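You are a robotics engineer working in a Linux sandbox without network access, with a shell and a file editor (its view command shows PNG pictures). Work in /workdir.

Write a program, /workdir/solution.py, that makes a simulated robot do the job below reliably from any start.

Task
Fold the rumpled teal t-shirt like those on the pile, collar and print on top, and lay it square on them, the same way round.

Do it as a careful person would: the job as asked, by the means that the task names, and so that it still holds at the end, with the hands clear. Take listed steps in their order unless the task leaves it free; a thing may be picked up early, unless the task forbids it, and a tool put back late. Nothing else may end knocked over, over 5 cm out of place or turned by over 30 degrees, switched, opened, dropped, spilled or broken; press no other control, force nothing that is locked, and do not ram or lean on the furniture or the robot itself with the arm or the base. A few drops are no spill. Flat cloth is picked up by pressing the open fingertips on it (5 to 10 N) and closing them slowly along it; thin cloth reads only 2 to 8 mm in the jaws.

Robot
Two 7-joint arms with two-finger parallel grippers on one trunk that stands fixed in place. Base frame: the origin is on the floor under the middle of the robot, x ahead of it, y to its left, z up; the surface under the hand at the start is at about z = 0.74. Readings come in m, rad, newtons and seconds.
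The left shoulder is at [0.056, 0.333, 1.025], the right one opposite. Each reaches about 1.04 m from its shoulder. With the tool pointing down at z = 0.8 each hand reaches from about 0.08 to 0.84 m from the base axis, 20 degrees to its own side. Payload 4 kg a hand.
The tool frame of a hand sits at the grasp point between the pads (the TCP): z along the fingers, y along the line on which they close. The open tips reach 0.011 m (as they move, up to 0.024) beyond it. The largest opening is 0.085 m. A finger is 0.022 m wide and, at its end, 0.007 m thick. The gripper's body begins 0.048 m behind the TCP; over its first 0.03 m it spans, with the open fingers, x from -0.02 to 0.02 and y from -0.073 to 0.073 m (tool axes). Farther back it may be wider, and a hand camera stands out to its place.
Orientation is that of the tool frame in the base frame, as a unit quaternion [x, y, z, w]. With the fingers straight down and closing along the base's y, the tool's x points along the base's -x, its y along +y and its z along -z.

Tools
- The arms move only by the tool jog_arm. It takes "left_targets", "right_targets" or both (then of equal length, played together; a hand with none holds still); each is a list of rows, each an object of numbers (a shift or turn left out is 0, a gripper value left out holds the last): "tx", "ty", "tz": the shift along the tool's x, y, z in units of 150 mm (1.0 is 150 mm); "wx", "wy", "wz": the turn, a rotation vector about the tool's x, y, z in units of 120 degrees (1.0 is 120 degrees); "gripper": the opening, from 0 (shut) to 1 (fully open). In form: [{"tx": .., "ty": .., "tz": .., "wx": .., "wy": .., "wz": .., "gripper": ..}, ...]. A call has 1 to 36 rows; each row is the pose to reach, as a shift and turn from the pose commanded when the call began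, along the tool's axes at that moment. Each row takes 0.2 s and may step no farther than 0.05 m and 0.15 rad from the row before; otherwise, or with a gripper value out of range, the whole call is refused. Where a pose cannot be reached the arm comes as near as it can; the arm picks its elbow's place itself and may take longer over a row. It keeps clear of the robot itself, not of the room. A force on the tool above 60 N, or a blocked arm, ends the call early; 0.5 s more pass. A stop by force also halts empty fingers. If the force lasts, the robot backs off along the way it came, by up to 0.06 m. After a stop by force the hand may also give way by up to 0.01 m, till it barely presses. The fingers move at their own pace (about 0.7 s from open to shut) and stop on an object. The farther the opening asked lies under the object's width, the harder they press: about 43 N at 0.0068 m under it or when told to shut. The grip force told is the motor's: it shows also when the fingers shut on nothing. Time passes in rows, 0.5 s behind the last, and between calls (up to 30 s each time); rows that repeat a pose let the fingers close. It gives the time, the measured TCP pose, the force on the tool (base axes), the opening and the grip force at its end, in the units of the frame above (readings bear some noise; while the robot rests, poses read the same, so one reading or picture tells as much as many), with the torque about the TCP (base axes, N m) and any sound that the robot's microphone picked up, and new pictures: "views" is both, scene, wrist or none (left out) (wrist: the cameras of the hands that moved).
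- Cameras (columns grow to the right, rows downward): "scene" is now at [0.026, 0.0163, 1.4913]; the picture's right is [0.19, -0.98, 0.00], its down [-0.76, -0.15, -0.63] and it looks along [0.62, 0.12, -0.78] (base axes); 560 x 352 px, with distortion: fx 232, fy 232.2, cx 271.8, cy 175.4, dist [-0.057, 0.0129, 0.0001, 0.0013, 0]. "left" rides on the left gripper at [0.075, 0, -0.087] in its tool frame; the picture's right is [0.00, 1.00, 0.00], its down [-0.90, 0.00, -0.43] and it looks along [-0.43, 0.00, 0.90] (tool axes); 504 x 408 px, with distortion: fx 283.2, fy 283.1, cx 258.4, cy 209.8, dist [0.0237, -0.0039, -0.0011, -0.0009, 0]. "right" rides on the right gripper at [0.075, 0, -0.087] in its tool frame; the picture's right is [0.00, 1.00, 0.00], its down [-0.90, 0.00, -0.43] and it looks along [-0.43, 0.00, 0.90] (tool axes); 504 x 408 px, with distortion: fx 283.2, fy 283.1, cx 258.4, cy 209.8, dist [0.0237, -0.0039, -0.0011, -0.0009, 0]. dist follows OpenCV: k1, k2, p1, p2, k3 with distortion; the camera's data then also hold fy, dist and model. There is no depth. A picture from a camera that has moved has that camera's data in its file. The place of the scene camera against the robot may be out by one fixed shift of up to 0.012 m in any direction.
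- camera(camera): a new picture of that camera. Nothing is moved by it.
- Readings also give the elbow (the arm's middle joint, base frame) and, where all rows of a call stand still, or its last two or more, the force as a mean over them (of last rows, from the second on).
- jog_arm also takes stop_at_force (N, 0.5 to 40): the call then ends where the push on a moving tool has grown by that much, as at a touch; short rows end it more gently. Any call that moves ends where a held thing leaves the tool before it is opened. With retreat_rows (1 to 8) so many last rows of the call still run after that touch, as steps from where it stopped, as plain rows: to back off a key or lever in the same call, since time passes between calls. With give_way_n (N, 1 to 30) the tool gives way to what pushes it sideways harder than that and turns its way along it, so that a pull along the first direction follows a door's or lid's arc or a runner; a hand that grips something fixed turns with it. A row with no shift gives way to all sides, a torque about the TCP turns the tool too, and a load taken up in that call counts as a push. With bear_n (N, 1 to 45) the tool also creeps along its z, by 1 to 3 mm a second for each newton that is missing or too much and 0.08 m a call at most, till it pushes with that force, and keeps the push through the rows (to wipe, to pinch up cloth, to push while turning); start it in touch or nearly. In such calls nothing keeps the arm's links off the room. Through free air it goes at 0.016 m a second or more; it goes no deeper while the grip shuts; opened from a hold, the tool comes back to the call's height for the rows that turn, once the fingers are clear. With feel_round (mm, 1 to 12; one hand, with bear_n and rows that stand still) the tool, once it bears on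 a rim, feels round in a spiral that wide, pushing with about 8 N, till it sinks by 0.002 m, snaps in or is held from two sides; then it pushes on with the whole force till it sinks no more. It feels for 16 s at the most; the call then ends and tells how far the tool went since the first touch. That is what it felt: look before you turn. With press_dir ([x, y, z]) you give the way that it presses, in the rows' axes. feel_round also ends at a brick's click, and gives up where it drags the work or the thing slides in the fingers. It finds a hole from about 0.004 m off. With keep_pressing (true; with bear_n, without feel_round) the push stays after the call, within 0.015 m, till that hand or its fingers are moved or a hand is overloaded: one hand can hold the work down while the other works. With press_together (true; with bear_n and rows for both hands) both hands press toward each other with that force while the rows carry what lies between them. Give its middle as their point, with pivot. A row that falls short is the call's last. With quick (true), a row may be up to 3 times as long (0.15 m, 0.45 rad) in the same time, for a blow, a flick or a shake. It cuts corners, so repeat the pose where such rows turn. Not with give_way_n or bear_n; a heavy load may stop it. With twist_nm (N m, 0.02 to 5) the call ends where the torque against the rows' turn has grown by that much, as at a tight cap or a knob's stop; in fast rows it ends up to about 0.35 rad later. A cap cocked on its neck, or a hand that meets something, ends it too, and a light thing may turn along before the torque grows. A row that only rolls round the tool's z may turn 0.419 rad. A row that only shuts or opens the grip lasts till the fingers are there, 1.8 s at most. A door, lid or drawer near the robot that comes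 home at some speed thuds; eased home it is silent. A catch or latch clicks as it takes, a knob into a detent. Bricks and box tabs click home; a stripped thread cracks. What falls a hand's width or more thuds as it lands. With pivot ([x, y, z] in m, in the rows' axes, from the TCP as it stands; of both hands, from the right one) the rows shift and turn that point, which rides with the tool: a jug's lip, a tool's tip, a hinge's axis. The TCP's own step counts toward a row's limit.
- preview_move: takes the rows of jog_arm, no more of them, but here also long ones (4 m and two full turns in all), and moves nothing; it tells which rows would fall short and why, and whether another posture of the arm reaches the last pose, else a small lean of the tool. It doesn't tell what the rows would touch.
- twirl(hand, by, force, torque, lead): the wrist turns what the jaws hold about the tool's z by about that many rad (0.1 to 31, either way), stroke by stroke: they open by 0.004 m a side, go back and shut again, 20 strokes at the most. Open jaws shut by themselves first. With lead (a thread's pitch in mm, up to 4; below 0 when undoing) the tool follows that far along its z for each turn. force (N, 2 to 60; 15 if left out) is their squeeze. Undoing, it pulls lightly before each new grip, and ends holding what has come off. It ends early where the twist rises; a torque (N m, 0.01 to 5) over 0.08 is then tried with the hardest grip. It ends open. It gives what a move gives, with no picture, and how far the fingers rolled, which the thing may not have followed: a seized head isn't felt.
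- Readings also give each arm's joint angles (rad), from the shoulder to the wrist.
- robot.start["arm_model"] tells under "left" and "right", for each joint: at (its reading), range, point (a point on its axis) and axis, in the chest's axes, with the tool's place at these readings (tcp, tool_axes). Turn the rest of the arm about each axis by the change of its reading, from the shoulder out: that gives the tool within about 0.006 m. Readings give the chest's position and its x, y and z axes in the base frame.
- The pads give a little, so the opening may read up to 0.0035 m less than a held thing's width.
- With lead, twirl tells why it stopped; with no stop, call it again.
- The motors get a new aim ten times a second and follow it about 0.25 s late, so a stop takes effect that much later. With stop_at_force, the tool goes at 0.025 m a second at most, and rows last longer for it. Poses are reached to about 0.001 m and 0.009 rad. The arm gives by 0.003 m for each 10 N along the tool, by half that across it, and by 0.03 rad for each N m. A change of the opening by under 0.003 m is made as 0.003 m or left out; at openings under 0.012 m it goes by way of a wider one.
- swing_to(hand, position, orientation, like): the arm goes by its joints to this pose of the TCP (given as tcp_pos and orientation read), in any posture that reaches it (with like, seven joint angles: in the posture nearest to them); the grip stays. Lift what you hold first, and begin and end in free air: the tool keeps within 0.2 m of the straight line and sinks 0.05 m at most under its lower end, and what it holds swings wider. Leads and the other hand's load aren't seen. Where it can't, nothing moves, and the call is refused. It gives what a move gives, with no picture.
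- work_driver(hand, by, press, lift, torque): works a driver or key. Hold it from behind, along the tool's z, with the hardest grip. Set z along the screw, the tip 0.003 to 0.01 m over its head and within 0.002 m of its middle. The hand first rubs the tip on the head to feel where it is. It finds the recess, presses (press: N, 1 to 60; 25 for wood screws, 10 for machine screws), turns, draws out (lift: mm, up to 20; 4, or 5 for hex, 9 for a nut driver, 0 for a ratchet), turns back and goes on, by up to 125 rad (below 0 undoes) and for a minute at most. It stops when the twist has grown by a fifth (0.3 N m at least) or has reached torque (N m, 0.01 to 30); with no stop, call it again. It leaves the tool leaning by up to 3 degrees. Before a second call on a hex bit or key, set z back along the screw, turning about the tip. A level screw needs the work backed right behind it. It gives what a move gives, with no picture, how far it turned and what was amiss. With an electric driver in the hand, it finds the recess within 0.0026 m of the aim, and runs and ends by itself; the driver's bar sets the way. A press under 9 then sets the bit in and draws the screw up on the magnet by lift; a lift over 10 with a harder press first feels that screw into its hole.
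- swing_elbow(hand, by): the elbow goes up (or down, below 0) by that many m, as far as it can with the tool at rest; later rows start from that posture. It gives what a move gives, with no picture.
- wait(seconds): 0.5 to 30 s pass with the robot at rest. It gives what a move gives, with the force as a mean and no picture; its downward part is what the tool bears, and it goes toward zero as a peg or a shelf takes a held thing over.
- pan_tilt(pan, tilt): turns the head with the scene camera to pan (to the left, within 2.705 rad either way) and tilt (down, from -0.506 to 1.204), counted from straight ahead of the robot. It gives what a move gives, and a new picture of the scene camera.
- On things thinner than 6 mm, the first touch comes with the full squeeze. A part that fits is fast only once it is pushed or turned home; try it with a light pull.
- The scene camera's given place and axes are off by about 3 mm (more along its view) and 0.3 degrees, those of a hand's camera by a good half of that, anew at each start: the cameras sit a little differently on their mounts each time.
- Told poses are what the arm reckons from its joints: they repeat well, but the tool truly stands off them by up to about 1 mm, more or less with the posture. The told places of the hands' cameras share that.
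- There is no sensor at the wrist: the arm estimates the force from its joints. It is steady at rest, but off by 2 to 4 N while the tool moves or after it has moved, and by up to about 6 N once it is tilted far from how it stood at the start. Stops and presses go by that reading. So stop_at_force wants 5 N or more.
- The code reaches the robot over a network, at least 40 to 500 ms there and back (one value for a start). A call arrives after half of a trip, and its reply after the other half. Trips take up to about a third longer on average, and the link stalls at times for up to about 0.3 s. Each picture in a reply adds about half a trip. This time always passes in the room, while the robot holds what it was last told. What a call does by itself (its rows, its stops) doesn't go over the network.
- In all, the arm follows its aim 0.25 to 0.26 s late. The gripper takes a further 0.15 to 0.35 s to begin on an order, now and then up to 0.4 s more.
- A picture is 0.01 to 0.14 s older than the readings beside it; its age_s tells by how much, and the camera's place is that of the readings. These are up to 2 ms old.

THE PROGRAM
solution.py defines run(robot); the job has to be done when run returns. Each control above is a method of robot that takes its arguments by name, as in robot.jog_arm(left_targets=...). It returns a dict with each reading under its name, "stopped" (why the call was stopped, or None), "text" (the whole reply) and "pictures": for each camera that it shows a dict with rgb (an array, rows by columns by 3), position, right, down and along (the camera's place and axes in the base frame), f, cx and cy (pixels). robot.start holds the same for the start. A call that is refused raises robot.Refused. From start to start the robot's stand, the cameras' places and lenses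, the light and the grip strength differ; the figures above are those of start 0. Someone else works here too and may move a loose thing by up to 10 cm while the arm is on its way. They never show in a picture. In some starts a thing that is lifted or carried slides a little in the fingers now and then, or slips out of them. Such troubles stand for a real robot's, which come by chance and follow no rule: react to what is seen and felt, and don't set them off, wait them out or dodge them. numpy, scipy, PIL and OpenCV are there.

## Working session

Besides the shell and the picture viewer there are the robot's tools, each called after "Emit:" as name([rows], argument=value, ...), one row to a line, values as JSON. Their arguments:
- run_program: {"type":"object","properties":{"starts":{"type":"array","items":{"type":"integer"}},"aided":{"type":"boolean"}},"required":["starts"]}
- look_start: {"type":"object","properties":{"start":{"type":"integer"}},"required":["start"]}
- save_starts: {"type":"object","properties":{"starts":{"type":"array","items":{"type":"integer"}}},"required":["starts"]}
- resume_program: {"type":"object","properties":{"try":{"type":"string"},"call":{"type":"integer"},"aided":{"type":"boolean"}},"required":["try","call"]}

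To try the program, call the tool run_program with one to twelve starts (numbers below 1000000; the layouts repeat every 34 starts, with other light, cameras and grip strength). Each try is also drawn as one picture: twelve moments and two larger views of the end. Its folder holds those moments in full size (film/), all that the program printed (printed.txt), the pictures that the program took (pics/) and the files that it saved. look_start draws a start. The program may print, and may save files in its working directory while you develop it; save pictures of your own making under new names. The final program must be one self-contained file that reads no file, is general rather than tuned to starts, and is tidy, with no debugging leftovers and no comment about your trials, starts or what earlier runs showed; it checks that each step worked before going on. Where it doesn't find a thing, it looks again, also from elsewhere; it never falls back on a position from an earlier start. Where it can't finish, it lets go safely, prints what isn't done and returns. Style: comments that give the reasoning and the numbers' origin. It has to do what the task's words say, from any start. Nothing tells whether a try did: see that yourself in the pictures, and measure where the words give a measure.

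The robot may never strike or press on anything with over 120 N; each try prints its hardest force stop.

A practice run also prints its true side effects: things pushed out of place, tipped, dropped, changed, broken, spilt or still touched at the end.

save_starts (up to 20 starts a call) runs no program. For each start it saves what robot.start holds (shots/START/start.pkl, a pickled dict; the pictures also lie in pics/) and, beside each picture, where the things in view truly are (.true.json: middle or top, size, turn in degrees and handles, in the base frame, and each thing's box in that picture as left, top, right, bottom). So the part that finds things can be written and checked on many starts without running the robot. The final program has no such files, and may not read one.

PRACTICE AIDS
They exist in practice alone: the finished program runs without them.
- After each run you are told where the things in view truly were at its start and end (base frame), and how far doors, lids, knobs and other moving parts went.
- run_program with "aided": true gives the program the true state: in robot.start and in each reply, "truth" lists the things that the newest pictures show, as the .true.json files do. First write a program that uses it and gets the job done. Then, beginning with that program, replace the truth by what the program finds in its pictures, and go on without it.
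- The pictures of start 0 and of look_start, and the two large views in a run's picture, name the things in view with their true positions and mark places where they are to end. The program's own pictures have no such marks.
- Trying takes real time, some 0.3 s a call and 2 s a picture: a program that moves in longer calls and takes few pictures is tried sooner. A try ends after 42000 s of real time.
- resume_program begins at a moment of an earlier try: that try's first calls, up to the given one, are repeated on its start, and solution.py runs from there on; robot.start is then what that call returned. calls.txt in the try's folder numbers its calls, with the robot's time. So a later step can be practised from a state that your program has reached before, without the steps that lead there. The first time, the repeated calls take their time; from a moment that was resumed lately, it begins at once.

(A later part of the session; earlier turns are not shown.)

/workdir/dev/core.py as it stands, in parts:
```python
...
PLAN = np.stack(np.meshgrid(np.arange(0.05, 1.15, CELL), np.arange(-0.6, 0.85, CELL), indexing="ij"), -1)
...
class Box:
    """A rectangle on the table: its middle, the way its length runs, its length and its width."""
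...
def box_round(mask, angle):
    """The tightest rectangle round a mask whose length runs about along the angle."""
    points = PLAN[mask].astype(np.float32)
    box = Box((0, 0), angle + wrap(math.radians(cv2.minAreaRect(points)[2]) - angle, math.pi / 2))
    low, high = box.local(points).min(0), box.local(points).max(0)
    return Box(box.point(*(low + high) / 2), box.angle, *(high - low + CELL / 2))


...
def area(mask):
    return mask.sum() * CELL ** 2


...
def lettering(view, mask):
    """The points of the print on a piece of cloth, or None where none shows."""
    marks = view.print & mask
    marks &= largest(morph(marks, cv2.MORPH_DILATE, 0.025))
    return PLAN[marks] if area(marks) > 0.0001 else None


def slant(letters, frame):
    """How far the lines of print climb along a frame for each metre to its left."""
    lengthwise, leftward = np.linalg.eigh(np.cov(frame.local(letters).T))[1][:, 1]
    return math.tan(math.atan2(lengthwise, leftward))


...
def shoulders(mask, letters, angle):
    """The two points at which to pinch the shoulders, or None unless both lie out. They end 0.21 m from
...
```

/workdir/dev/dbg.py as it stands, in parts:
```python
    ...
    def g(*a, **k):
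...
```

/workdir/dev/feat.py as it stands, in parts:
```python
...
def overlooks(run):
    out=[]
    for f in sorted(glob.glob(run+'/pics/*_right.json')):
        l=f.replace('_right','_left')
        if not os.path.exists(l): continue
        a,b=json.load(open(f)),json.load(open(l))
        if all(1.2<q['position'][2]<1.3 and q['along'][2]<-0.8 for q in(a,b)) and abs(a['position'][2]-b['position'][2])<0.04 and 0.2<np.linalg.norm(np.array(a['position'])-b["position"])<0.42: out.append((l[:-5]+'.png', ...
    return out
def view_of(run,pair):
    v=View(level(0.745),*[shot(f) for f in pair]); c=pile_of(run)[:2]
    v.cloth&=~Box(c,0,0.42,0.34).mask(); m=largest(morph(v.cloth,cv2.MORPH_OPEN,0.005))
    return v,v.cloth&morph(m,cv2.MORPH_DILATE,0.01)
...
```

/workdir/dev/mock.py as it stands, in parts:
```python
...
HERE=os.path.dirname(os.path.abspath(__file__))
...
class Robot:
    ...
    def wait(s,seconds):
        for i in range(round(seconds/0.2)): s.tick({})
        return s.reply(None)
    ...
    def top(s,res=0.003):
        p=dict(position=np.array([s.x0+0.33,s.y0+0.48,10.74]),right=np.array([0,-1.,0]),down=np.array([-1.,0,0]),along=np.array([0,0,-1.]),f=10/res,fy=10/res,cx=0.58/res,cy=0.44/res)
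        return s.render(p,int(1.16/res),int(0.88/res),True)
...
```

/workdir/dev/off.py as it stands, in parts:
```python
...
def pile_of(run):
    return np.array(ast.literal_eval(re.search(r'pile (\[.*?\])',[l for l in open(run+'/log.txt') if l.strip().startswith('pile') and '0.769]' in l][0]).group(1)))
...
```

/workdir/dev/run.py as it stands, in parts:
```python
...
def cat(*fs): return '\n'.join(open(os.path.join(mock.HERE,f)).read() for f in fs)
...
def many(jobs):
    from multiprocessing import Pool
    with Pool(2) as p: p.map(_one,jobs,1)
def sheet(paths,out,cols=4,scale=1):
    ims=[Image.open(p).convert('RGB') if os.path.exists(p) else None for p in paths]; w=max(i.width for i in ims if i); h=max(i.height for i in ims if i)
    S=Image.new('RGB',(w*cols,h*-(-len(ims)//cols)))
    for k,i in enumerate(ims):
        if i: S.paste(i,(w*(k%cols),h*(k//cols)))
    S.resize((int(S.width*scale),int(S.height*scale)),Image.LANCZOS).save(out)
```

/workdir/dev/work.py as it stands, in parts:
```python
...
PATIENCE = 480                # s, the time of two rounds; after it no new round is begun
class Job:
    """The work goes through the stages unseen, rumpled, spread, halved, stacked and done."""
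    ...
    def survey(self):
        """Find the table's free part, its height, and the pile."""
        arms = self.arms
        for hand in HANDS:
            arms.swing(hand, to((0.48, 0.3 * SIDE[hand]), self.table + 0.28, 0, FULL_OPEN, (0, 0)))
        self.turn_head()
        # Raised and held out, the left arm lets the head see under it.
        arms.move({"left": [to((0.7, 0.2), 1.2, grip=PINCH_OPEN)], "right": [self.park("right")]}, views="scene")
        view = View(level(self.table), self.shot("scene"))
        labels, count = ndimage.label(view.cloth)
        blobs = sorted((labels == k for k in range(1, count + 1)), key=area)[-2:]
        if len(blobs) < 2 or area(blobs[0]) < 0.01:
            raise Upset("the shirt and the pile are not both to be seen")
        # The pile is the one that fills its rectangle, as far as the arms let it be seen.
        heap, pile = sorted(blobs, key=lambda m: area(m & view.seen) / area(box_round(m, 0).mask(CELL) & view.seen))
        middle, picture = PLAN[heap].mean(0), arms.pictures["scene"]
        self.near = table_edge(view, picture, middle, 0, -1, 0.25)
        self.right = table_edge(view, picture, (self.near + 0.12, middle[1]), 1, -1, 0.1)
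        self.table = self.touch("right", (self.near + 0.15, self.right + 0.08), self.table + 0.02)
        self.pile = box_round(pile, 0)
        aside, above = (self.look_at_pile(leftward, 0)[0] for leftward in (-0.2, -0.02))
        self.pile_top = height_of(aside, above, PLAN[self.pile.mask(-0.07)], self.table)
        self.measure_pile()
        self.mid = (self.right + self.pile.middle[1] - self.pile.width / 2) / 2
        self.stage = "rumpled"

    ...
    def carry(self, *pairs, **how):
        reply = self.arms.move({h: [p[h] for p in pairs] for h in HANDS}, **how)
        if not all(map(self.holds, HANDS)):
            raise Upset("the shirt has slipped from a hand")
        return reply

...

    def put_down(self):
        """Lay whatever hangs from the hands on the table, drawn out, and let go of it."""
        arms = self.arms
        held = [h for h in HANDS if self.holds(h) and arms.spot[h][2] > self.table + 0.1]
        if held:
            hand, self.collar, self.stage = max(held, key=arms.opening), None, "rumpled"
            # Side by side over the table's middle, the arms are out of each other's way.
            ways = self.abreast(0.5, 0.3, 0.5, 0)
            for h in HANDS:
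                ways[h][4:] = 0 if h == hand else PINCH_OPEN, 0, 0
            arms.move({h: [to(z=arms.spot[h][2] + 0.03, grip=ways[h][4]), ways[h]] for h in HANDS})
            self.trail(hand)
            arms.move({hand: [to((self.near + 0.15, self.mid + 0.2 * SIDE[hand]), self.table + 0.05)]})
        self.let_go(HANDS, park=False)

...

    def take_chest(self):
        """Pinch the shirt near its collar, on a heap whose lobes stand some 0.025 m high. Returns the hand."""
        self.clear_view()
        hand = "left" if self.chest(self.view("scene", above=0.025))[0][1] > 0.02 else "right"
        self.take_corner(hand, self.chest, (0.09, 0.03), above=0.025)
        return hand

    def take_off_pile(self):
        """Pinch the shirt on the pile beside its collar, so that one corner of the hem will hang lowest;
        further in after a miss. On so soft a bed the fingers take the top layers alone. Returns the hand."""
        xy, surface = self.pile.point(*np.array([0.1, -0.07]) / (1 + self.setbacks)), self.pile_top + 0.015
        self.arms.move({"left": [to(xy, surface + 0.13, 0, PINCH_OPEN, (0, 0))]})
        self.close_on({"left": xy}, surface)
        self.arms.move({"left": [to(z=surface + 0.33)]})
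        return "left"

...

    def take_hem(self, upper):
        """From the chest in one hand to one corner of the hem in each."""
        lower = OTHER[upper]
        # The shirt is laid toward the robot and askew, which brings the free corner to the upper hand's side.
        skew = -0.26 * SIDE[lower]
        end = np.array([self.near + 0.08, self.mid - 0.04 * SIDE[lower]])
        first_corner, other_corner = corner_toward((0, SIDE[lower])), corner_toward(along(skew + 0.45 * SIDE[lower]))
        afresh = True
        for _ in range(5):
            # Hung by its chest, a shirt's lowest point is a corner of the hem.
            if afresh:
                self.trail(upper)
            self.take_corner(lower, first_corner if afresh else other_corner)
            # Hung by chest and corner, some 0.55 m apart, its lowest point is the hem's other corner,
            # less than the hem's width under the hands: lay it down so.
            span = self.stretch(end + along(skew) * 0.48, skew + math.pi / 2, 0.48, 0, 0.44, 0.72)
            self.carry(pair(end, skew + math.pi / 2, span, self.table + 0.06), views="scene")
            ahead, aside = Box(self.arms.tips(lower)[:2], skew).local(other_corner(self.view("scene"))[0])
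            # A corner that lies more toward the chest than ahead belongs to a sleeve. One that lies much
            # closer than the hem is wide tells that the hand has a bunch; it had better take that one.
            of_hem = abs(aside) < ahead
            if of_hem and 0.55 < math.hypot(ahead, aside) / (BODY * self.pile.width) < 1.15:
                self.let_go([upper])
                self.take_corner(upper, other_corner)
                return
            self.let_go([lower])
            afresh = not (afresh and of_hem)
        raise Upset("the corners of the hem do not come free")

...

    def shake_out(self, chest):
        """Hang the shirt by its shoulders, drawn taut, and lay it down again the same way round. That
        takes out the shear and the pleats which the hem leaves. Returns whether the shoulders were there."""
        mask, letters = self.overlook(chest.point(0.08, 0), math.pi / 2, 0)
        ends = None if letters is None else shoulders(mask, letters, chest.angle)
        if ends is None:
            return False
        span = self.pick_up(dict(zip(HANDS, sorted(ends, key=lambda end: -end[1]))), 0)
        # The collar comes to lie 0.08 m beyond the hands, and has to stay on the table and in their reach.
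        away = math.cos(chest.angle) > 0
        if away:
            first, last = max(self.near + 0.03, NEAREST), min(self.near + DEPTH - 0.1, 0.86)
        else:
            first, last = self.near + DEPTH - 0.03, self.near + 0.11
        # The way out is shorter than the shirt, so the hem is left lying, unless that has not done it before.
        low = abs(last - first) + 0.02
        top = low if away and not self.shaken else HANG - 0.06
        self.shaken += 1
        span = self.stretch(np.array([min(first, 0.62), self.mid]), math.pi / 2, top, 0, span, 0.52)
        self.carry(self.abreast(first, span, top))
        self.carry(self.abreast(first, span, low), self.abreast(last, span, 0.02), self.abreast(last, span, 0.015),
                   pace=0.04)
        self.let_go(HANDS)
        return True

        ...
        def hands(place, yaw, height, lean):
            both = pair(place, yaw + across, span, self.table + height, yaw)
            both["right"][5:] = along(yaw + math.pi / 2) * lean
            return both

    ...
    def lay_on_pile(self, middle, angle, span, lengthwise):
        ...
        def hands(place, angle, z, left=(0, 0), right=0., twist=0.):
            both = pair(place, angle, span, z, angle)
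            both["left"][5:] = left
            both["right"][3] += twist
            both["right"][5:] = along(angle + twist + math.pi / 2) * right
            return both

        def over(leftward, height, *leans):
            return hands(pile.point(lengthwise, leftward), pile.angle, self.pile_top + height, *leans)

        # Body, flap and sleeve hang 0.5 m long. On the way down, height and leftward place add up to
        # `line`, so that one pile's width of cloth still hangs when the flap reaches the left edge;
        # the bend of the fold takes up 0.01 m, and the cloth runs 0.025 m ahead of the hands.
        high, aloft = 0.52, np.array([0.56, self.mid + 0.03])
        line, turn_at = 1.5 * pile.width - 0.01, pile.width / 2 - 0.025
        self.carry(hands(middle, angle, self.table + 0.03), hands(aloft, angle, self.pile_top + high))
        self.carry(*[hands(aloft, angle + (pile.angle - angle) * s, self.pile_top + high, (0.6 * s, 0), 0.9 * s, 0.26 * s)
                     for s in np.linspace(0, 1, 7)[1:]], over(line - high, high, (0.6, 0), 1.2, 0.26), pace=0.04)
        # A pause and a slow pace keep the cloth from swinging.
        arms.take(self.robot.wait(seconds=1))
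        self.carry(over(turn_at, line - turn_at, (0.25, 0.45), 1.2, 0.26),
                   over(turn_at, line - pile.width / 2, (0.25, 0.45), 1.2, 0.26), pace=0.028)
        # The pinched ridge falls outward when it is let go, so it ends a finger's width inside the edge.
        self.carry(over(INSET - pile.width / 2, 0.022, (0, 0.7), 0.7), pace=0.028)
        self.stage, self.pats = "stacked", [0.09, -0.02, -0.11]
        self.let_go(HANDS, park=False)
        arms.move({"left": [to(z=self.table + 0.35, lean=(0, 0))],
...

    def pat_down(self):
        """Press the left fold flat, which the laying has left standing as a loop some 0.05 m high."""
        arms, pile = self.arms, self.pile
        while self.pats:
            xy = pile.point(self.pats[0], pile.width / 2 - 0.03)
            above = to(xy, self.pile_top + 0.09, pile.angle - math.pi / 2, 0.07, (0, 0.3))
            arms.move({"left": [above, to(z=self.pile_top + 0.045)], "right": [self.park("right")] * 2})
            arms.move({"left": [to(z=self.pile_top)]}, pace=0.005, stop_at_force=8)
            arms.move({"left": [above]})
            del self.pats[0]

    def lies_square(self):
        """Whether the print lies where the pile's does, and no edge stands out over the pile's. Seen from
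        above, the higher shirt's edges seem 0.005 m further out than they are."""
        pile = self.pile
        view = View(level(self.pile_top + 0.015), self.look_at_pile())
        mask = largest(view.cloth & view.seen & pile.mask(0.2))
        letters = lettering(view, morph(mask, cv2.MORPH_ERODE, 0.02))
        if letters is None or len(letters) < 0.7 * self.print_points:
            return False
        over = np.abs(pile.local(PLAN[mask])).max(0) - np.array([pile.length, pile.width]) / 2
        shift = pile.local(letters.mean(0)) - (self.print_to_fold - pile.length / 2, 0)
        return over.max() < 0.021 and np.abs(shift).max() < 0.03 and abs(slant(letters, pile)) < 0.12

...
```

```bash
cd /workdir/dev; python - <<'E'
import re
s=open('work.py').read()
old="""        self.carry(*[hands(aloft, angle + (pile.angle - angle) * s, self.pile_top + high, (0.6 * s, 0), 0.9 * s, 0.26 * s)
                     for s in np.linspace(0, 1, 7)[1:]], over(line - high, high, (0.6, 0), 1.2, 0.26), pace=0.04)
"""
new="""        z, swivel = self.pile_top + high, pile.angle - angle
        self.carry(*[hands(aloft, angle + swivel * s, z, (0.6 * s, 0), 0.9 * s, 0.26 * s)
                     for s in np.linspace(0, 1, 7)[1:]], over(line - high, high, (0.6, 0), 1.2, 0.26), pace=0.04)
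"""
assert old in s; open('work.py','w').write(s.replace(old,new))
E
cat core.py work.py > /tmp/sol.py; python -m py_compile /tmp/sol.py && awk 'length>120' /tmp/sol.py
cat > g1.py <<'E'
from feat import *
exec(open('work.py').read())
class R: pass
def flaws_of(f,*a):
    got={}
    def tr(fr,ev,ar):
        if fr.f_code is not f.__code__: return None
        def loc(fr,ev,ar):
            if ev=='return': got.update(fr.f_locals)
            return loc
        return loc
    sys.settrace(tr)
    try: out=f(*a)
    finally: sys.settrace(None)
    return out,got
for s in sys.argv[2].split(','):
    run=f'/workdir/runs/{sys.argv[1]}_start{s}'; O=overlooks(run)
    j=Job.__new__(Job); j.pile=Box(pile_of(run)[:2],0,0.358,0.284); j.print_to_fold=0.165
    print('start',s,len(O))
    for k,pair in enumerate(O):
        v,m=view_of(run,pair); P=lettering(v,m)
        if P is None: print('  no print'); continue
        mid=P.mean(0); b=box_round(m,0)
        if area(m)>0.27:
            ang=0 if mid[0]>PLAN[m].mean(0)[0] else math.pi
            e=shoulders(m,P,ang)
            (line,fl),g=flaws_of(Job.fold_line,j,m,P,ang)
            print('  flat',k,round(area(m),3),'ang',round(ang),'sh',None if e is None else round(np.linalg.norm(e[0]-e[1]),3),'flaw',round(fl,2),np.round(g['flaws'],2))
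        else:
            (half,fl),g=flaws_of(Job.half_shirt,j,m,P,math.pi/2)
            print('  half',k,round(area(m),3),'flaw',round(fl,2),np.round([g['extra'],slant(P,half),g['stray'],g['aside']],3))
E
python g1.py 014 14,16,26,27,28,29,30,31,32,33,34,35
```

```text
start 14 3
  half 0 0.128 flaw 36.41 [ 0.082 -5.461  0.139 -0.02 ]
  flat 1 0.28 ang 3 sh 0.328 flaw 0.89 [ 0.35  0.75  0.89  0.73  0.37  0.4   0.31 -0.13]
  half 2 0.171 flaw 0.28 [ 0.006  0.039  0.001 -0.005]
start 16 3
  half 0 0.218 flaw 9.45 [ 0.035 -1.418  0.038 -0.025]
  half 1 0.264 flaw 20.2 [ 0.02 -3.03  0.02  0.06]
  half 2 0.168 flaw 0.32 [-0.003 -0.002  0.002  0.015]
start 26 3
  half 0 0.23 flaw 147.76 [ 7.8000e-02 -2.2164e+01  3.1000e-02  2.0000e-02]
  flat 1 0.276 ang 0 sh 0.357 flaw 0.77 [ 0.11  0.16  0.77  0.01  0.24  0.6   0.65 -0.1 ]
  half 2 0.177 flaw 0.66 [ 0.004  0.099  0.003 -0.015]
start 27 1
  half 0 0.214 flaw 83.2 [  0.062 -12.48    0.074   0.   ]
start 28 3
  half 0 0.2 flaw 53.83 [ 0.069 -8.075  0.054  0.06 ]
  half 1 0.248 flaw 7.86 [ 0.024 -1.179  0.032  0.06 ]
  half 2 0.164 flaw 1.28 [ 0.01   0.11   0.002 -0.06 ]
start 29 3
  half 0 0.111 flaw 20.82 [0.035 3.123 0.064 0.02 ]
  half 1 0.232 flaw 20.12 [ 0.018  3.018  0.018 -0.06 ]
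  half 2 0.162 flaw 0.45 [ 0.009  0.019  0.003 -0.02 ]
start 30 3
  half 0 0.221 flaw 7.36 [ 0.066 -1.104  0.051  0.06 ]
  flat 1 0.287 ang 0 sh 0.358 flaw 0.61 [0.13 0.43 0.61 0.06 0.21 0.   0.51 0.13]
  half 2 0.176 flaw 0.74 [ 0.008  0.07   0.002 -0.035]
start 31 3
  half 0 0.202 flaw 21.06 [-0.008 -3.159  0.008  0.06 ]
  half 1 0.238 flaw 261.13 [ 1.300e-02 -3.917e+01  2.900e-02  6.000e-02]
  half 2 0.164 flaw 0.93 [0.006 0.14  0.001 0.   ]
start 32 3
  half 0 0.108 flaw 227.8 [  0.076 -34.17    0.16   -0.04 ]
  half 1 0.233 flaw 8.03 [ 0.027  1.204  0.023 -0.05 ]
  half 2 0.157 flaw 0.64 [0.004 0.089 0.002 0.03 ]
start 33 2
  half 0 0.216 flaw 14.31 [0.087 2.147 0.02  0.035]
  flat 1 0.275 ang 0 sh 0.363 flaw 0.68 [0.03 0.14 0.41 0.07 0.18 0.6  0.68 0.14]
start 34 3
  half 0 0.215 flaw 15.3 [ 0.033 -2.295  0.047  0.005]
  flat 1 0.271 ang 0 sh 0.342 flaw 0.74 [0.62 0.02 0.06 0.74 0.12 0.4  0.42 0.04]
  half 2 0.166 flaw 0.82 [-0.016  0.024  0.002  0.035]
start 35 3
  half 0 0.217 flaw 58.95 [0.088 8.842 0.033 0.05 ]
  flat 1 0.283 ang 0 sh 0.358 flaw 0.69 [ 0.28  0.18  0.13  0.09  0.12  0.2   0.69 -0.22]
  half 2 0.177 flaw 0.41 [0.008 0.002 0.001 0.   ]
```

```bash
cd /workdir/dev; python - <<'E'
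s=open('g1.py').read()
s=s.replace("if area(m)>0.27:","if k<2:").replace("ang=0 if mid[0]>PLAN[m].mean(0)[0] else math.pi","ang=ANG")
s=s.replace("    print('start',s,len(O))","""    print('start',s,len(O))
    v,m=view_of(run,O[min(1,len(O)-1)]); ANG=0 if lettering(v,m).mean(0)[0]>PLAN[m].mean(0)[0] else math.pi""")
open('g1.py','w').write(s)
E
python g1.py 014 14,16,26,27,28,29,30,31,32,33,34,35
```

```text
start 14 3
  flat 0 0.128 ang 3 sh 0.348 flaw 10.1 [10.1   0.    0.04  0.    0.    0.2  -0.03  3.38]
  flat 1 0.28 ang 3 sh 0.328 flaw 0.89 [ 0.35  0.75  0.89  0.73  0.37  0.4   0.31 -0.13]
  half 2 0.171 flaw 0.28 [ 0.006  0.039  0.001 -0.005]
start 16 3
  flat 0 0.218 ang 0 sh 0.328 flaw 5.77 [1.04 5.65 3.79 3.45 5.77 1.8  0.56 3.11]
  flat 1 0.264 ang 0 sh 0.326 flaw 0.5 [0.45 0.46 0.01 0.4  0.1  0.4  0.5  0.02]
  half 2 0.168 flaw 0.32 [-0.003 -0.002  0.002  0.015]
start 26 3
  flat 0 0.23 ang 0 sh 0.362 flaw 2.82 [0.14 0.25 0.3  0.02 0.16 0.2  1.12 2.82]
  flat 1 0.276 ang 0 sh 0.357 flaw 0.77 [ 0.11  0.16  0.77  0.01  0.24  0.6   0.65 -0.1 ]
  half 2 0.177 flaw 0.66 [ 0.004  0.099  0.003 -0.015]
start 27 1
  flat 0 0.214 ang 0 sh 0.346 flaw 1.69 [0.48 0.74 0.7  0.1  0.2  0.2  0.71 1.69]
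start 28 3
  flat 0 0.2 ang 0 sh 0.291 flaw 3.11 [0.97 2.05 1.65 0.41 0.35 0.4  1.58 3.11]
  flat 1 0.248 ang 0 sh 0.335 flaw 1.72 [ 0.3   1.72  0.65  0.36  0.24  0.8   1.51 -0.24]
  half 2 0.164 flaw 1.28 [ 0.01   0.11   0.002 -0.06 ]
start 29 3
  flat 0 0.111 ang 3 sh 0.327 flaw 10.1 [10.1   0.    0.72  0.    0.    0.4   0.4   3.38]
  flat 1 0.232 ang 3 sh 0.297 flaw 2.04 [2.04 0.26 0.61 0.61 0.68 0.2  0.54 0.1 ]
  half 2 0.162 flaw 0.45 [ 0.009  0.019  0.003 -0.02 ]
start 30 3
  flat 0 0.221 ang 0 sh 0.33 flaw 2.01 [0.45 0.82 0.27 0.36 0.09 1.8  1.05 2.01]
  flat 1 0.287 ang 0 sh 0.358 flaw 0.61 [0.13 0.43 0.61 0.06 0.21 0.   0.51 0.13]
  half 2 0.176 flaw 0.74 [ 0.008  0.07   0.002 -0.035]
start 31 3
  flat 0 0.202 ang 0 sh 0.308 flaw 1.94 [1.35 0.89 0.75 0.58 0.41 0.2  0.78 1.94]
  flat 1 0.238 ang 0 sh 0.332 flaw 1.82 [ 1.08  0.03  1.82  0.27  0.36  1.4   1.23 -0.1 ]
  half 2 0.164 flaw 0.93 [0.006 0.14  0.001 0.   ]
start 32 3
  flat 0 0.108 ang 3 sh 0.294 flaw 10.1 [10.1   0.    0.17  0.    0.    0.4   0.87  3.38]
  flat 1 0.233 ang 3 sh 0.272 flaw 1.63 [ 1.55  1.63  0.55  0.69  0.4   1.2   1.18 -0.5 ]
  half 2 0.157 flaw 0.64 [0.004 0.089 0.002 0.03 ]
start 33 2
  flat 0 0.216 ang 0 sh 0.342 flaw 2.67 [0.86 0.97 1.44 0.13 0.41 1.   1.18 2.67]
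  flat 1 0.275 ang 0 sh 0.363 flaw 0.68 [0.03 0.14 0.41 0.07 0.18 0.6  0.68 0.14]
start 34 3
  flat 0 0.215 ang 0 sh 0.348 flaw 6.76 [0.   2.77 2.05 2.9  6.76 1.6  0.58 2.78]
  flat 1 0.271 ang 0 sh 0.342 flaw 0.74 [0.62 0.02 0.06 0.74 0.12 0.4  0.42 0.04]
  half 2 0.166 flaw 0.82 [-0.016  0.024  0.002  0.035]
start 35 3
  flat 0 0.217 ang 0 sh 0.352 flaw 2.86 [0.47 0.84 0.51 0.18 0.21 0.2  1.15 2.86]
  flat 1 0.283 ang 0 sh 0.358 flaw 0.69 [ 0.28  0.18  0.13  0.09  0.12  0.2   0.69 -0.22]
  half 2 0.177 flaw 0.41 [0.008 0.002 0.001 0.   ]
```

```bash
cd /workdir/dev; python v9.py 014 14,16,28,29,31,32
```

```text
(no output)
```

View /workdir/dev/t.png

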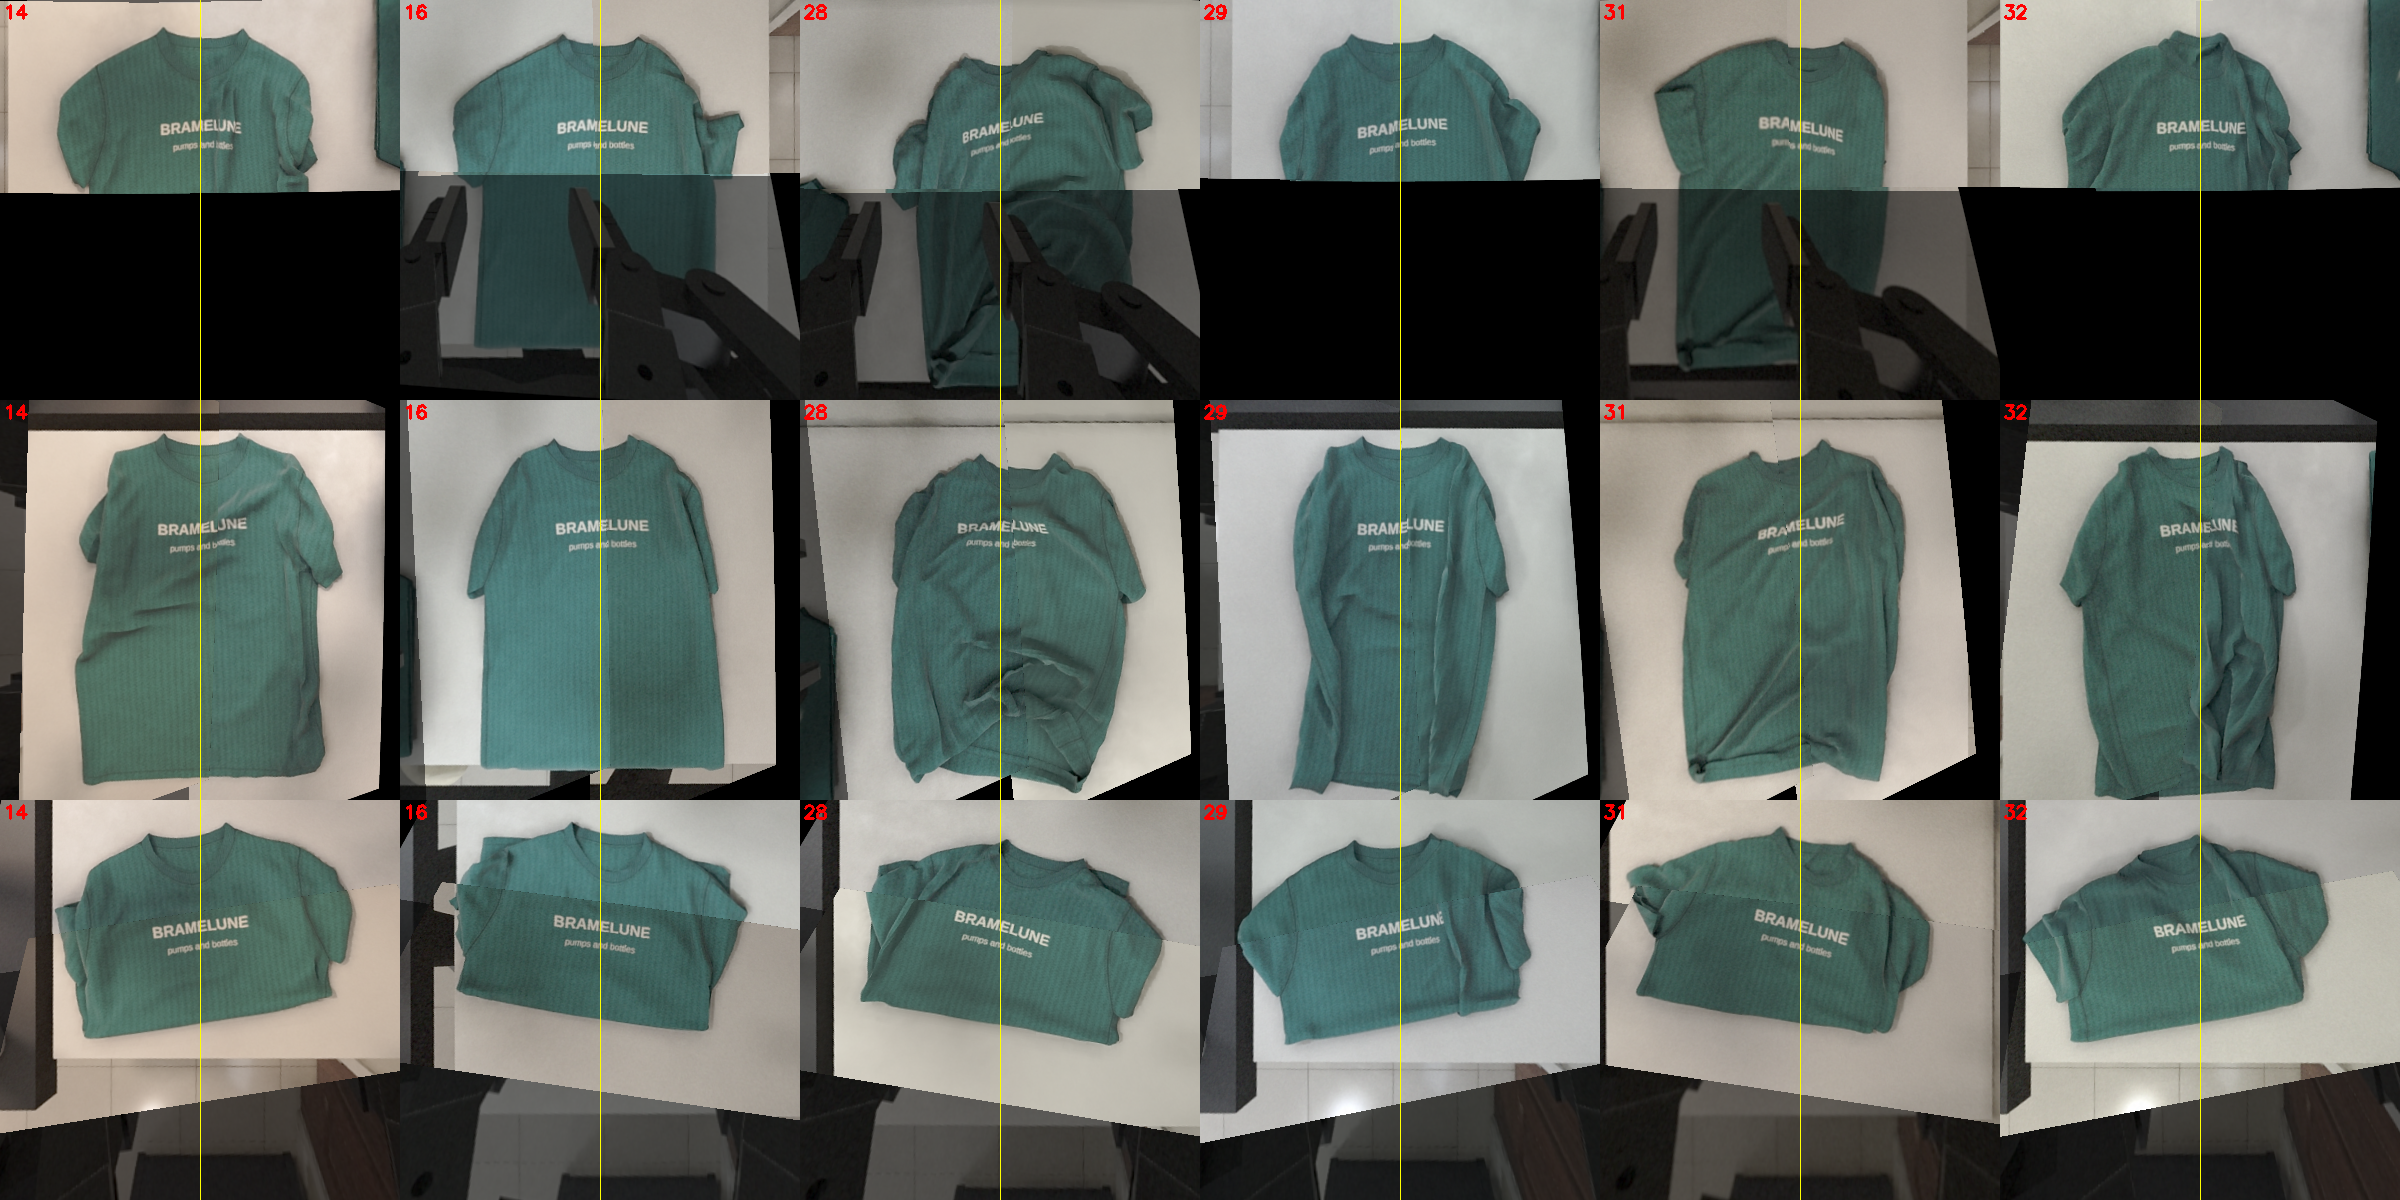

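```bash
cd /workdir/dev; cat > w1.py <<'E'

# ===== mock harness
import time, traceback
V={}
_run=run
def r3(*v): return np.round(np.hstack(v).astype(float), 3).tolist()
def wrap_method(name, show=None):
    f=getattr(Job,name)
    def g(self,*a,**k):
        try: out=f(self,*a,**k)
        except (Upset,) as e:
            print('   [',name,'raised',repr(e),']'); raise
        print('   [',name,round(self.arms.read['clock']),self.stage, show(self,out) if show else (out if isinstance(out,(bool,np.bool_,str,float)) else ''),']'); return out
    setattr(Job,name,g)
for n in ('survey','spread','shake_out','halve','stack','pat_down','lies_square','put_down','take_off_pile','take_chest','take_hem','stretch'): wrap_method(n)
wrap_method('fold_line',lambda s,o:r3(o[0].width,o[1])); wrap_method('half_shirt',lambda s,o:r3(o[0].length,o[1]))
wrap_method('measure_pile',lambda s,o:r3(s.pile.middle,s.pile.length,s.pile.width,s.print_to_fold,s.print_points,s.pile_top))
def run(robot):
    globals().update({k:v for k,v in V.items() if k.isupper()})
    survey=Job.survey
    def sv(job):
        survey(job); c=robot.c
        if V.get('flat'):
            c.x[:,0]=job.near+0.355+V['flat']*(0.34-c.U[:,1]); c.x[:,1]=job.mid-V['flat']*c.U[:,0]; c.x[:,2]=0.745+c.U[:,2]*c.th*0.55; c.x[:,1]+=V.get('shear',0)*(0.34-c.U[:,1]); c.v[:]=0; robot.quiet=0; robot.wait(1)
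            job.stage,job.collar='spread',0 if V['flat']>0 else math.pi
    Job.survey=sv
    if V.get('hook'): exec(V['hook'],globals(),{'robot':robot})
    _run(robot)
E
cat > k1.py <<'E'
from run import *
S=cat('core.py','work.py','w1.py')
J=[((S,0,0),dict(name='a',V=dict(flat=1,PATIENCE=10))),((S,14,0),dict(name='b',V=dict(flat=-1,PATIENCE=10)))]
many(J)
for j in J: print(open(f"/tmp/m/{j[1]['name']}/printed.txt").read())
sheet([f"/tmp/m/{j[1]['name']}/top.png" for j in J],HERE+'/t.png' if 0 else '/workdir/dev/t.png',2)
E
timeout 560 python k1.py
```

```text
   [ measure_pile 31 unseen [0.504, 0.565, 0.359, 0.281, 0.157, 866.0, 0.778] ]
   [ survey 31 rumpled  ]
   [ stretch 50 spread 0.34388242344369346 ]
   [ shake_out 60 spread True ]
   [ fold_line 64 spread [0.445, 1.82] ]
   [ halve 64 spread False ]
   [ stretch 78 spread 0.33424029566356117 ]
   [ shake_out 89 spread True ]
   [ fold_line 93 spread [0.445, 1.658] ]
   [ halve 93 spread False ]
   [ stretch 108 spread 0.3234486698021526 ]
   [ shake_out 118 spread True ]
   [ fold_line 122 spread [0.442, 1.554] ]
   [ halve 122 spread False ]
   [ fold_line 123 spread [0.442, 1.549] ]
   [ stretch 133 spread 0.39191366167816744 ]
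   [ halve 145 halved True ]
   [ measure_pile 149 halved [0.504, 0.565, 0.359, 0.281, 0.158, 876.0, 0.778] ]
   [ half_shirt 152 halved [0.379, 1.005] ]
   [ stack 179 stacked True ]
   [ pat_down 194 stacked  ]
   [ lies_square 200 stacked False ]
   [ put_down 202 stacked  ]
Not done: the shirt lies on the pile, but not neatly.
END clock 213 active 116 real 306

   [ measure_pile 31 unseen [0.404, 0.465, 0.359, 0.281, 0.158, 871.0, 0.78] ]
   [ survey 31 rumpled  ]
   [ stretch 48 spread 0.3441401400914522 ]
   [ shake_out 59 spread True ]
   [ fold_line 63 spread [0.445, 0.272] ]
   [ stretch 73 spread 0.3920755605783188 ]
   [ halve 86 halved True ]
   [ measure_pile 89 halved [0.405, 0.465, 0.356, 0.281, 0.155, 876.0, 0.78] ]
   [ half_shirt 93 halved [0.367, 0.531] ]
   [ stack 121 stacked True ]
   [ pat_down 137 stacked  ]
   [ lies_square 142 stacked False ]
   [ put_down 145 stacked  ]
Not done: the shirt lies on the pile, but not neatly.
END clock 148 active 73 real 216
```

View /workdir/dev/t.png

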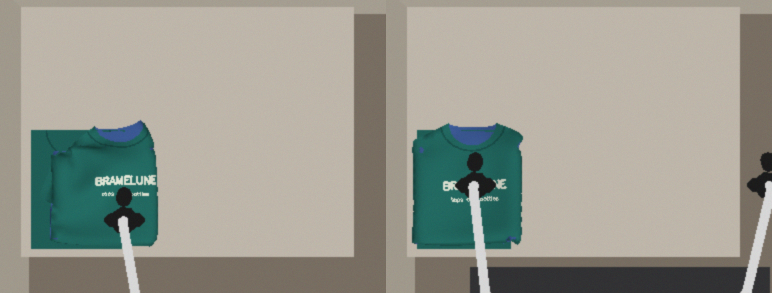

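View /tmp/m/a/film.png

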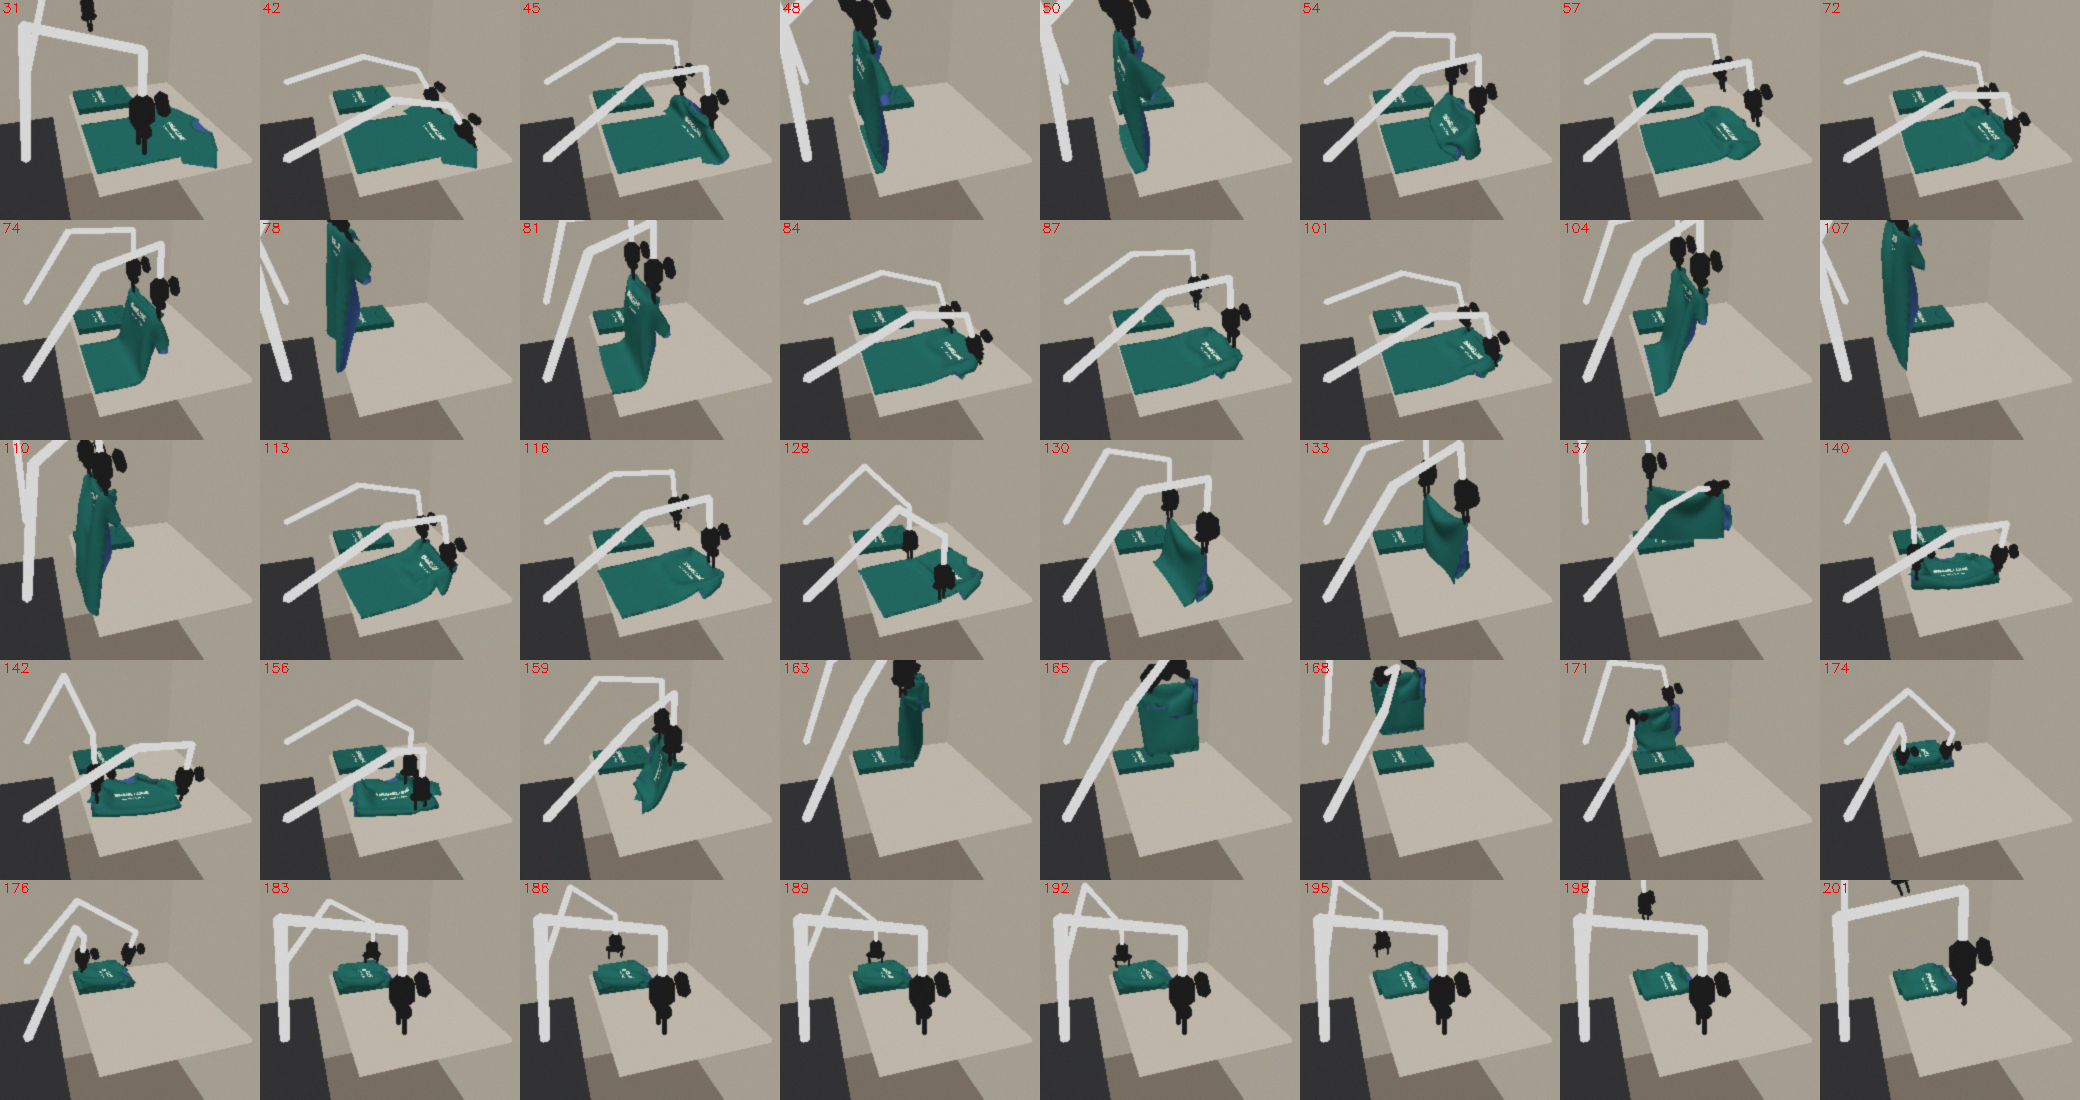

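```bash
cd /workdir/dev; ls /tmp/m/a/pics | tail -24 | tr '\n' ' '; python - <<'E'
from run import *
import glob
f=sorted(glob.glob('/tmp/m/a/pics/*.png')+glob.glob('/tmp/m/a/pics/*.jpg'))[-12:]
sheet(f,'/workdir/dev/t.png',4,0.9)
E
sed -n 150,230p mock.py
```

```text
060_scene.json 060_scene.png 061_left.json 061_left.png 061_right.json 061_right.png 061_scene.json 061_scene.png 062_scene.json 062_scene.png 064_scene.json 064_scene.png 070_scene.json 070_scene.png 081_left.json 081_left.png 081_right.json 081_right.png 081_scene.json 081_scene.png 082_scene.json 082_scene.png 084_scene.json 084_scene.png         else:
            t,R=s.pose[name]; p=dict(position=t+R@[0.075,0,-0.087],right=R[:,1],down=R@[-0.902,0,-0.432],along=R@[-0.432,0,0.902],f=283.2,fy=283.2,cx=258.,cy=210.,hand=name); W,Hh=504,408; err=0
        p['rgb']=s.render(p,W,Hh); p['position']=p['position']+err; p.update(dist=np.zeros(5),model='radial',age_s=0.03)
        if s.out:
            Image.fromarray(p['rgb']).save(f'{s.out}/pics/{s.n:03d}_{name}.png'); json.dump({k:(v.tolist() if isinstance(v,np.ndarray) else v) for k,v in p.items() if k!='rgb'},open(f'{s.out}/pics/{s.n:03d}_{name}.json','w'))
        return p
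    def truth(s):
        c=s.c; x=c.x[:,:3].astype(float); r=lambda a:np.round(a,3).tolist()
        return [dict(name='teal t-shirt',centre=r(x.mean(0)),corners=[],top_z=r(x[:,2].max()),own_corners=r(x[c.corner]),neck=r(x[c.neck])),dict(name='folded teal t-shirt',centre=[*r(s.pile),0.769])]
    def reply(s,stopped,cams=()):
        d=dict(stopped=stopped,text='',clock=round(s.clock,1))
        for h in H:
            p,R=s.pose[h]; d.update({h+'_tcp_pos':p.round(4).tolist(),h+'_orientation':Rot.from_matrix(R).as_quat().round(4).tolist(),h+'_wrist_force':(s.rng.normal(0,1,3)+[0,0,s.force[h]]).round(1).tolist(),
                h+'_opening':round(float(s.w[h]),4),h+'_grasp_force':33. if s.aim[h]<0.002 else 0.1,h+'_joint angles':s.q[h].round(3).tolist(),h+'_elbow':s.arm[h].fk(s.q[h])[2][3].round(3).tolist()})
        d['chest position']=[0,0,1.025]; d['head pan, tilt']=list(s.head); d['pictures']={c:s.picture(c) for c in cams}
        if s.aided and cams: d['truth']=s.truth()
        s.n+=1; return d
    def jog_arm(s,left_targets=None,right_targets=None,views=None,stop_at_force=None,bear_n=None,quick=False):
        rows={h:r for h,r in zip(H,(left_targets,right_targets)) if r}; n=len(next(iter(rows.values()))); P={}
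        if not 1<=n<=36 or any(len(r)!=n for r in rows.values()): raise Refused('row count')
        for h,rs in rows.items():
            p0,R0=s.cmd[h]; P[h]=[(p0,R0,None)]
            for r in rs:
                p=p0+R0@np.array([r.get(k,0) for k in('tx','ty','tz')])*0.15; R=R0@rv(np.array([r.get(k,0) for k in('wx','wy','wz')])*2*math.pi/3); k=3 if quick else 1
                w=Rot.from_matrix(P[h][-1][1].T@R).as_rotvec()
                if np.linalg.norm(p-P[h][-1][0])>0.05*k or np.linalg.norm(w)>(0.15*k if np.linalg.norm(w[:2])>1e-3 or quick else 0.419) or not 0<=r.get('gripper',0)<=1: raise Refused(f'row {len(P[h])} steps farther than a row can')
                P[h].append((p,R,r.get('gripper')))
        stopped=None; s.slipped=False; s.tick({},0.1)
        for i in range(1,n+1):
            for h in P:
                if P[h][i][2] is not None: s.aim[h]=P[h][i][2]*0.085
                p,R=P[h][i][:2]
                if bear_n: p=p+R[:,2]*(0.0005-s.sink(p,R,s.w[h]))/max(0.3,-R[2,2])
                if stop_at_force and s.sink(p,R,s.w[h])>0: p=p+[0,0,s.sink(p,R,s.w[h])-0.0003]; stopped=f'stopped in row {i} ({h} hand): the force on the tool changed by as much as was asked'
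                s.cmd[h]=(p,R)
            s.tick({h:s.cmd[h] for h in P})
            if all(np.abs(P[h][i][0]-P[h][i-1][0]).max()<1e-6 for h in P):
                while any(abs(s.w[h]-s.aim[h])>0.0035 for h in P): s.tick({})
            if stop_at_force and s.over>0.004: stopped='the force on the tool changed by as much as was asked'
            if s.slipped: stopped='a held thing left the tool'
            if stopped: break
        s.tick({},0.24); s.tick({},0.24)
        for h in P:
            if np.linalg.norm(s.pose[h][0]-s.cmd[h][0])>0.02: s.cmd[h]=s.pose[h]
        return s.reply(stopped,(['scene'] if views in('both','scene') else [])+(list(P) if views in('both','wrist') else []))
    def swing_to(s,hand,position,orientation,like=None):
        R=Rot.from_quat(orientation).as_matrix(); q,e=s.arm[hand].ik(like,np.array(position),R,200)
        if e>0.003: raise Refused('no posture')
        s.q[hand]=q; s.cmd[hand]=s.pose[hand]=(np.array(position),R); s.clock+=8; return s.reply(None)
    def wait(s,seconds):
        for i in range(round(seconds/0.2)): s.tick({})
        return s.reply(None)
    def camera(s,camera): s.tick({},0.2); return s.reply(None,[camera])
    def pan_tilt(s,pan,tilt):
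        s.head=[pan,tilt]
        for i in range(7): s.tick({})
        return s.reply(None,['scene'])
    def top(s,res=0.003):
        p=dict(position=np.array([s.x0+0.33,s.y0+0.48,10.74]),right=np.array([0,-1.,0]),down=np.array([-1.,0,0]),along=np.array([0,0,-1.]),f=10/res,fy=10/res,cx=0.58/res,cy=0.44/res)
        return s.render(p,int(1.16/res),int(0.88/res),True)
    def savefilm(s,path,n=40,lo=0,hi=None):
        f=s.film[lo:hi]; f=[f[int(i)] for i in np.linspace(0,len(f)-1,min(n,len(f)))]; f+=[f[0]*0]*(-len(f)%8)
        Image.fromarray(np.vstack([np.hstack(f[i:i+8]) for i in range(0,len(f),8)])).save(path)
def make_heaps(k=4,**kw):
    out=[]
    for seed in range(k):
        rng=np.random.default_rng(seed); c=Cloth(**kw); c.x[:,2]+=0.745; c.boxes([((-2,-2,0.6),(2,2,0.74),0.7)])
        uv=[(0.0,0.47),(0.05,0.42),(-0.1,0.3),(0.15,0.5)][seed%4]; g=np.hypot(c.U[:,0]-uv[0],c.U[:,1]-uv[1])<0.02; c.w[g]=0
        for i in range(int(8.5/0.008)):
            t=i*0.008; ctr=c.x[g,:3].mean(0); vz=0.3 if t<2 else 0 if t<3 else -0.125 if t<7 else 0; om=(1.5 if 3.5<t<7 else 0)
            c.kv[g,:3]=np.array([0,0,vz])+np.cross([0,0,om],c.x[g,:3]-ctr)+(0.05*np.array([math.cos(2*t+seed),math.sin(2*t+seed),0]) if 3.5<t<7 else 0)
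            if t>7: c.w[:]=1
            c.advance()
        out.append(c.x[:,:3].copy())
    pickle.dump(out,open(f'{HERE}/heaps.pkl','wb'))
if __name__=='__main__':
    make_heaps()
    ims=[]
    for k in range(4): r=Robot(1,k); ims.append(r.start['pictures']['scene']['rgb']); print(r.truth()[0])
    Image.fromarray(np.vstack([np.hstack(ims[:2]),np.hstack(ims[2:])])).save('t.png')
```

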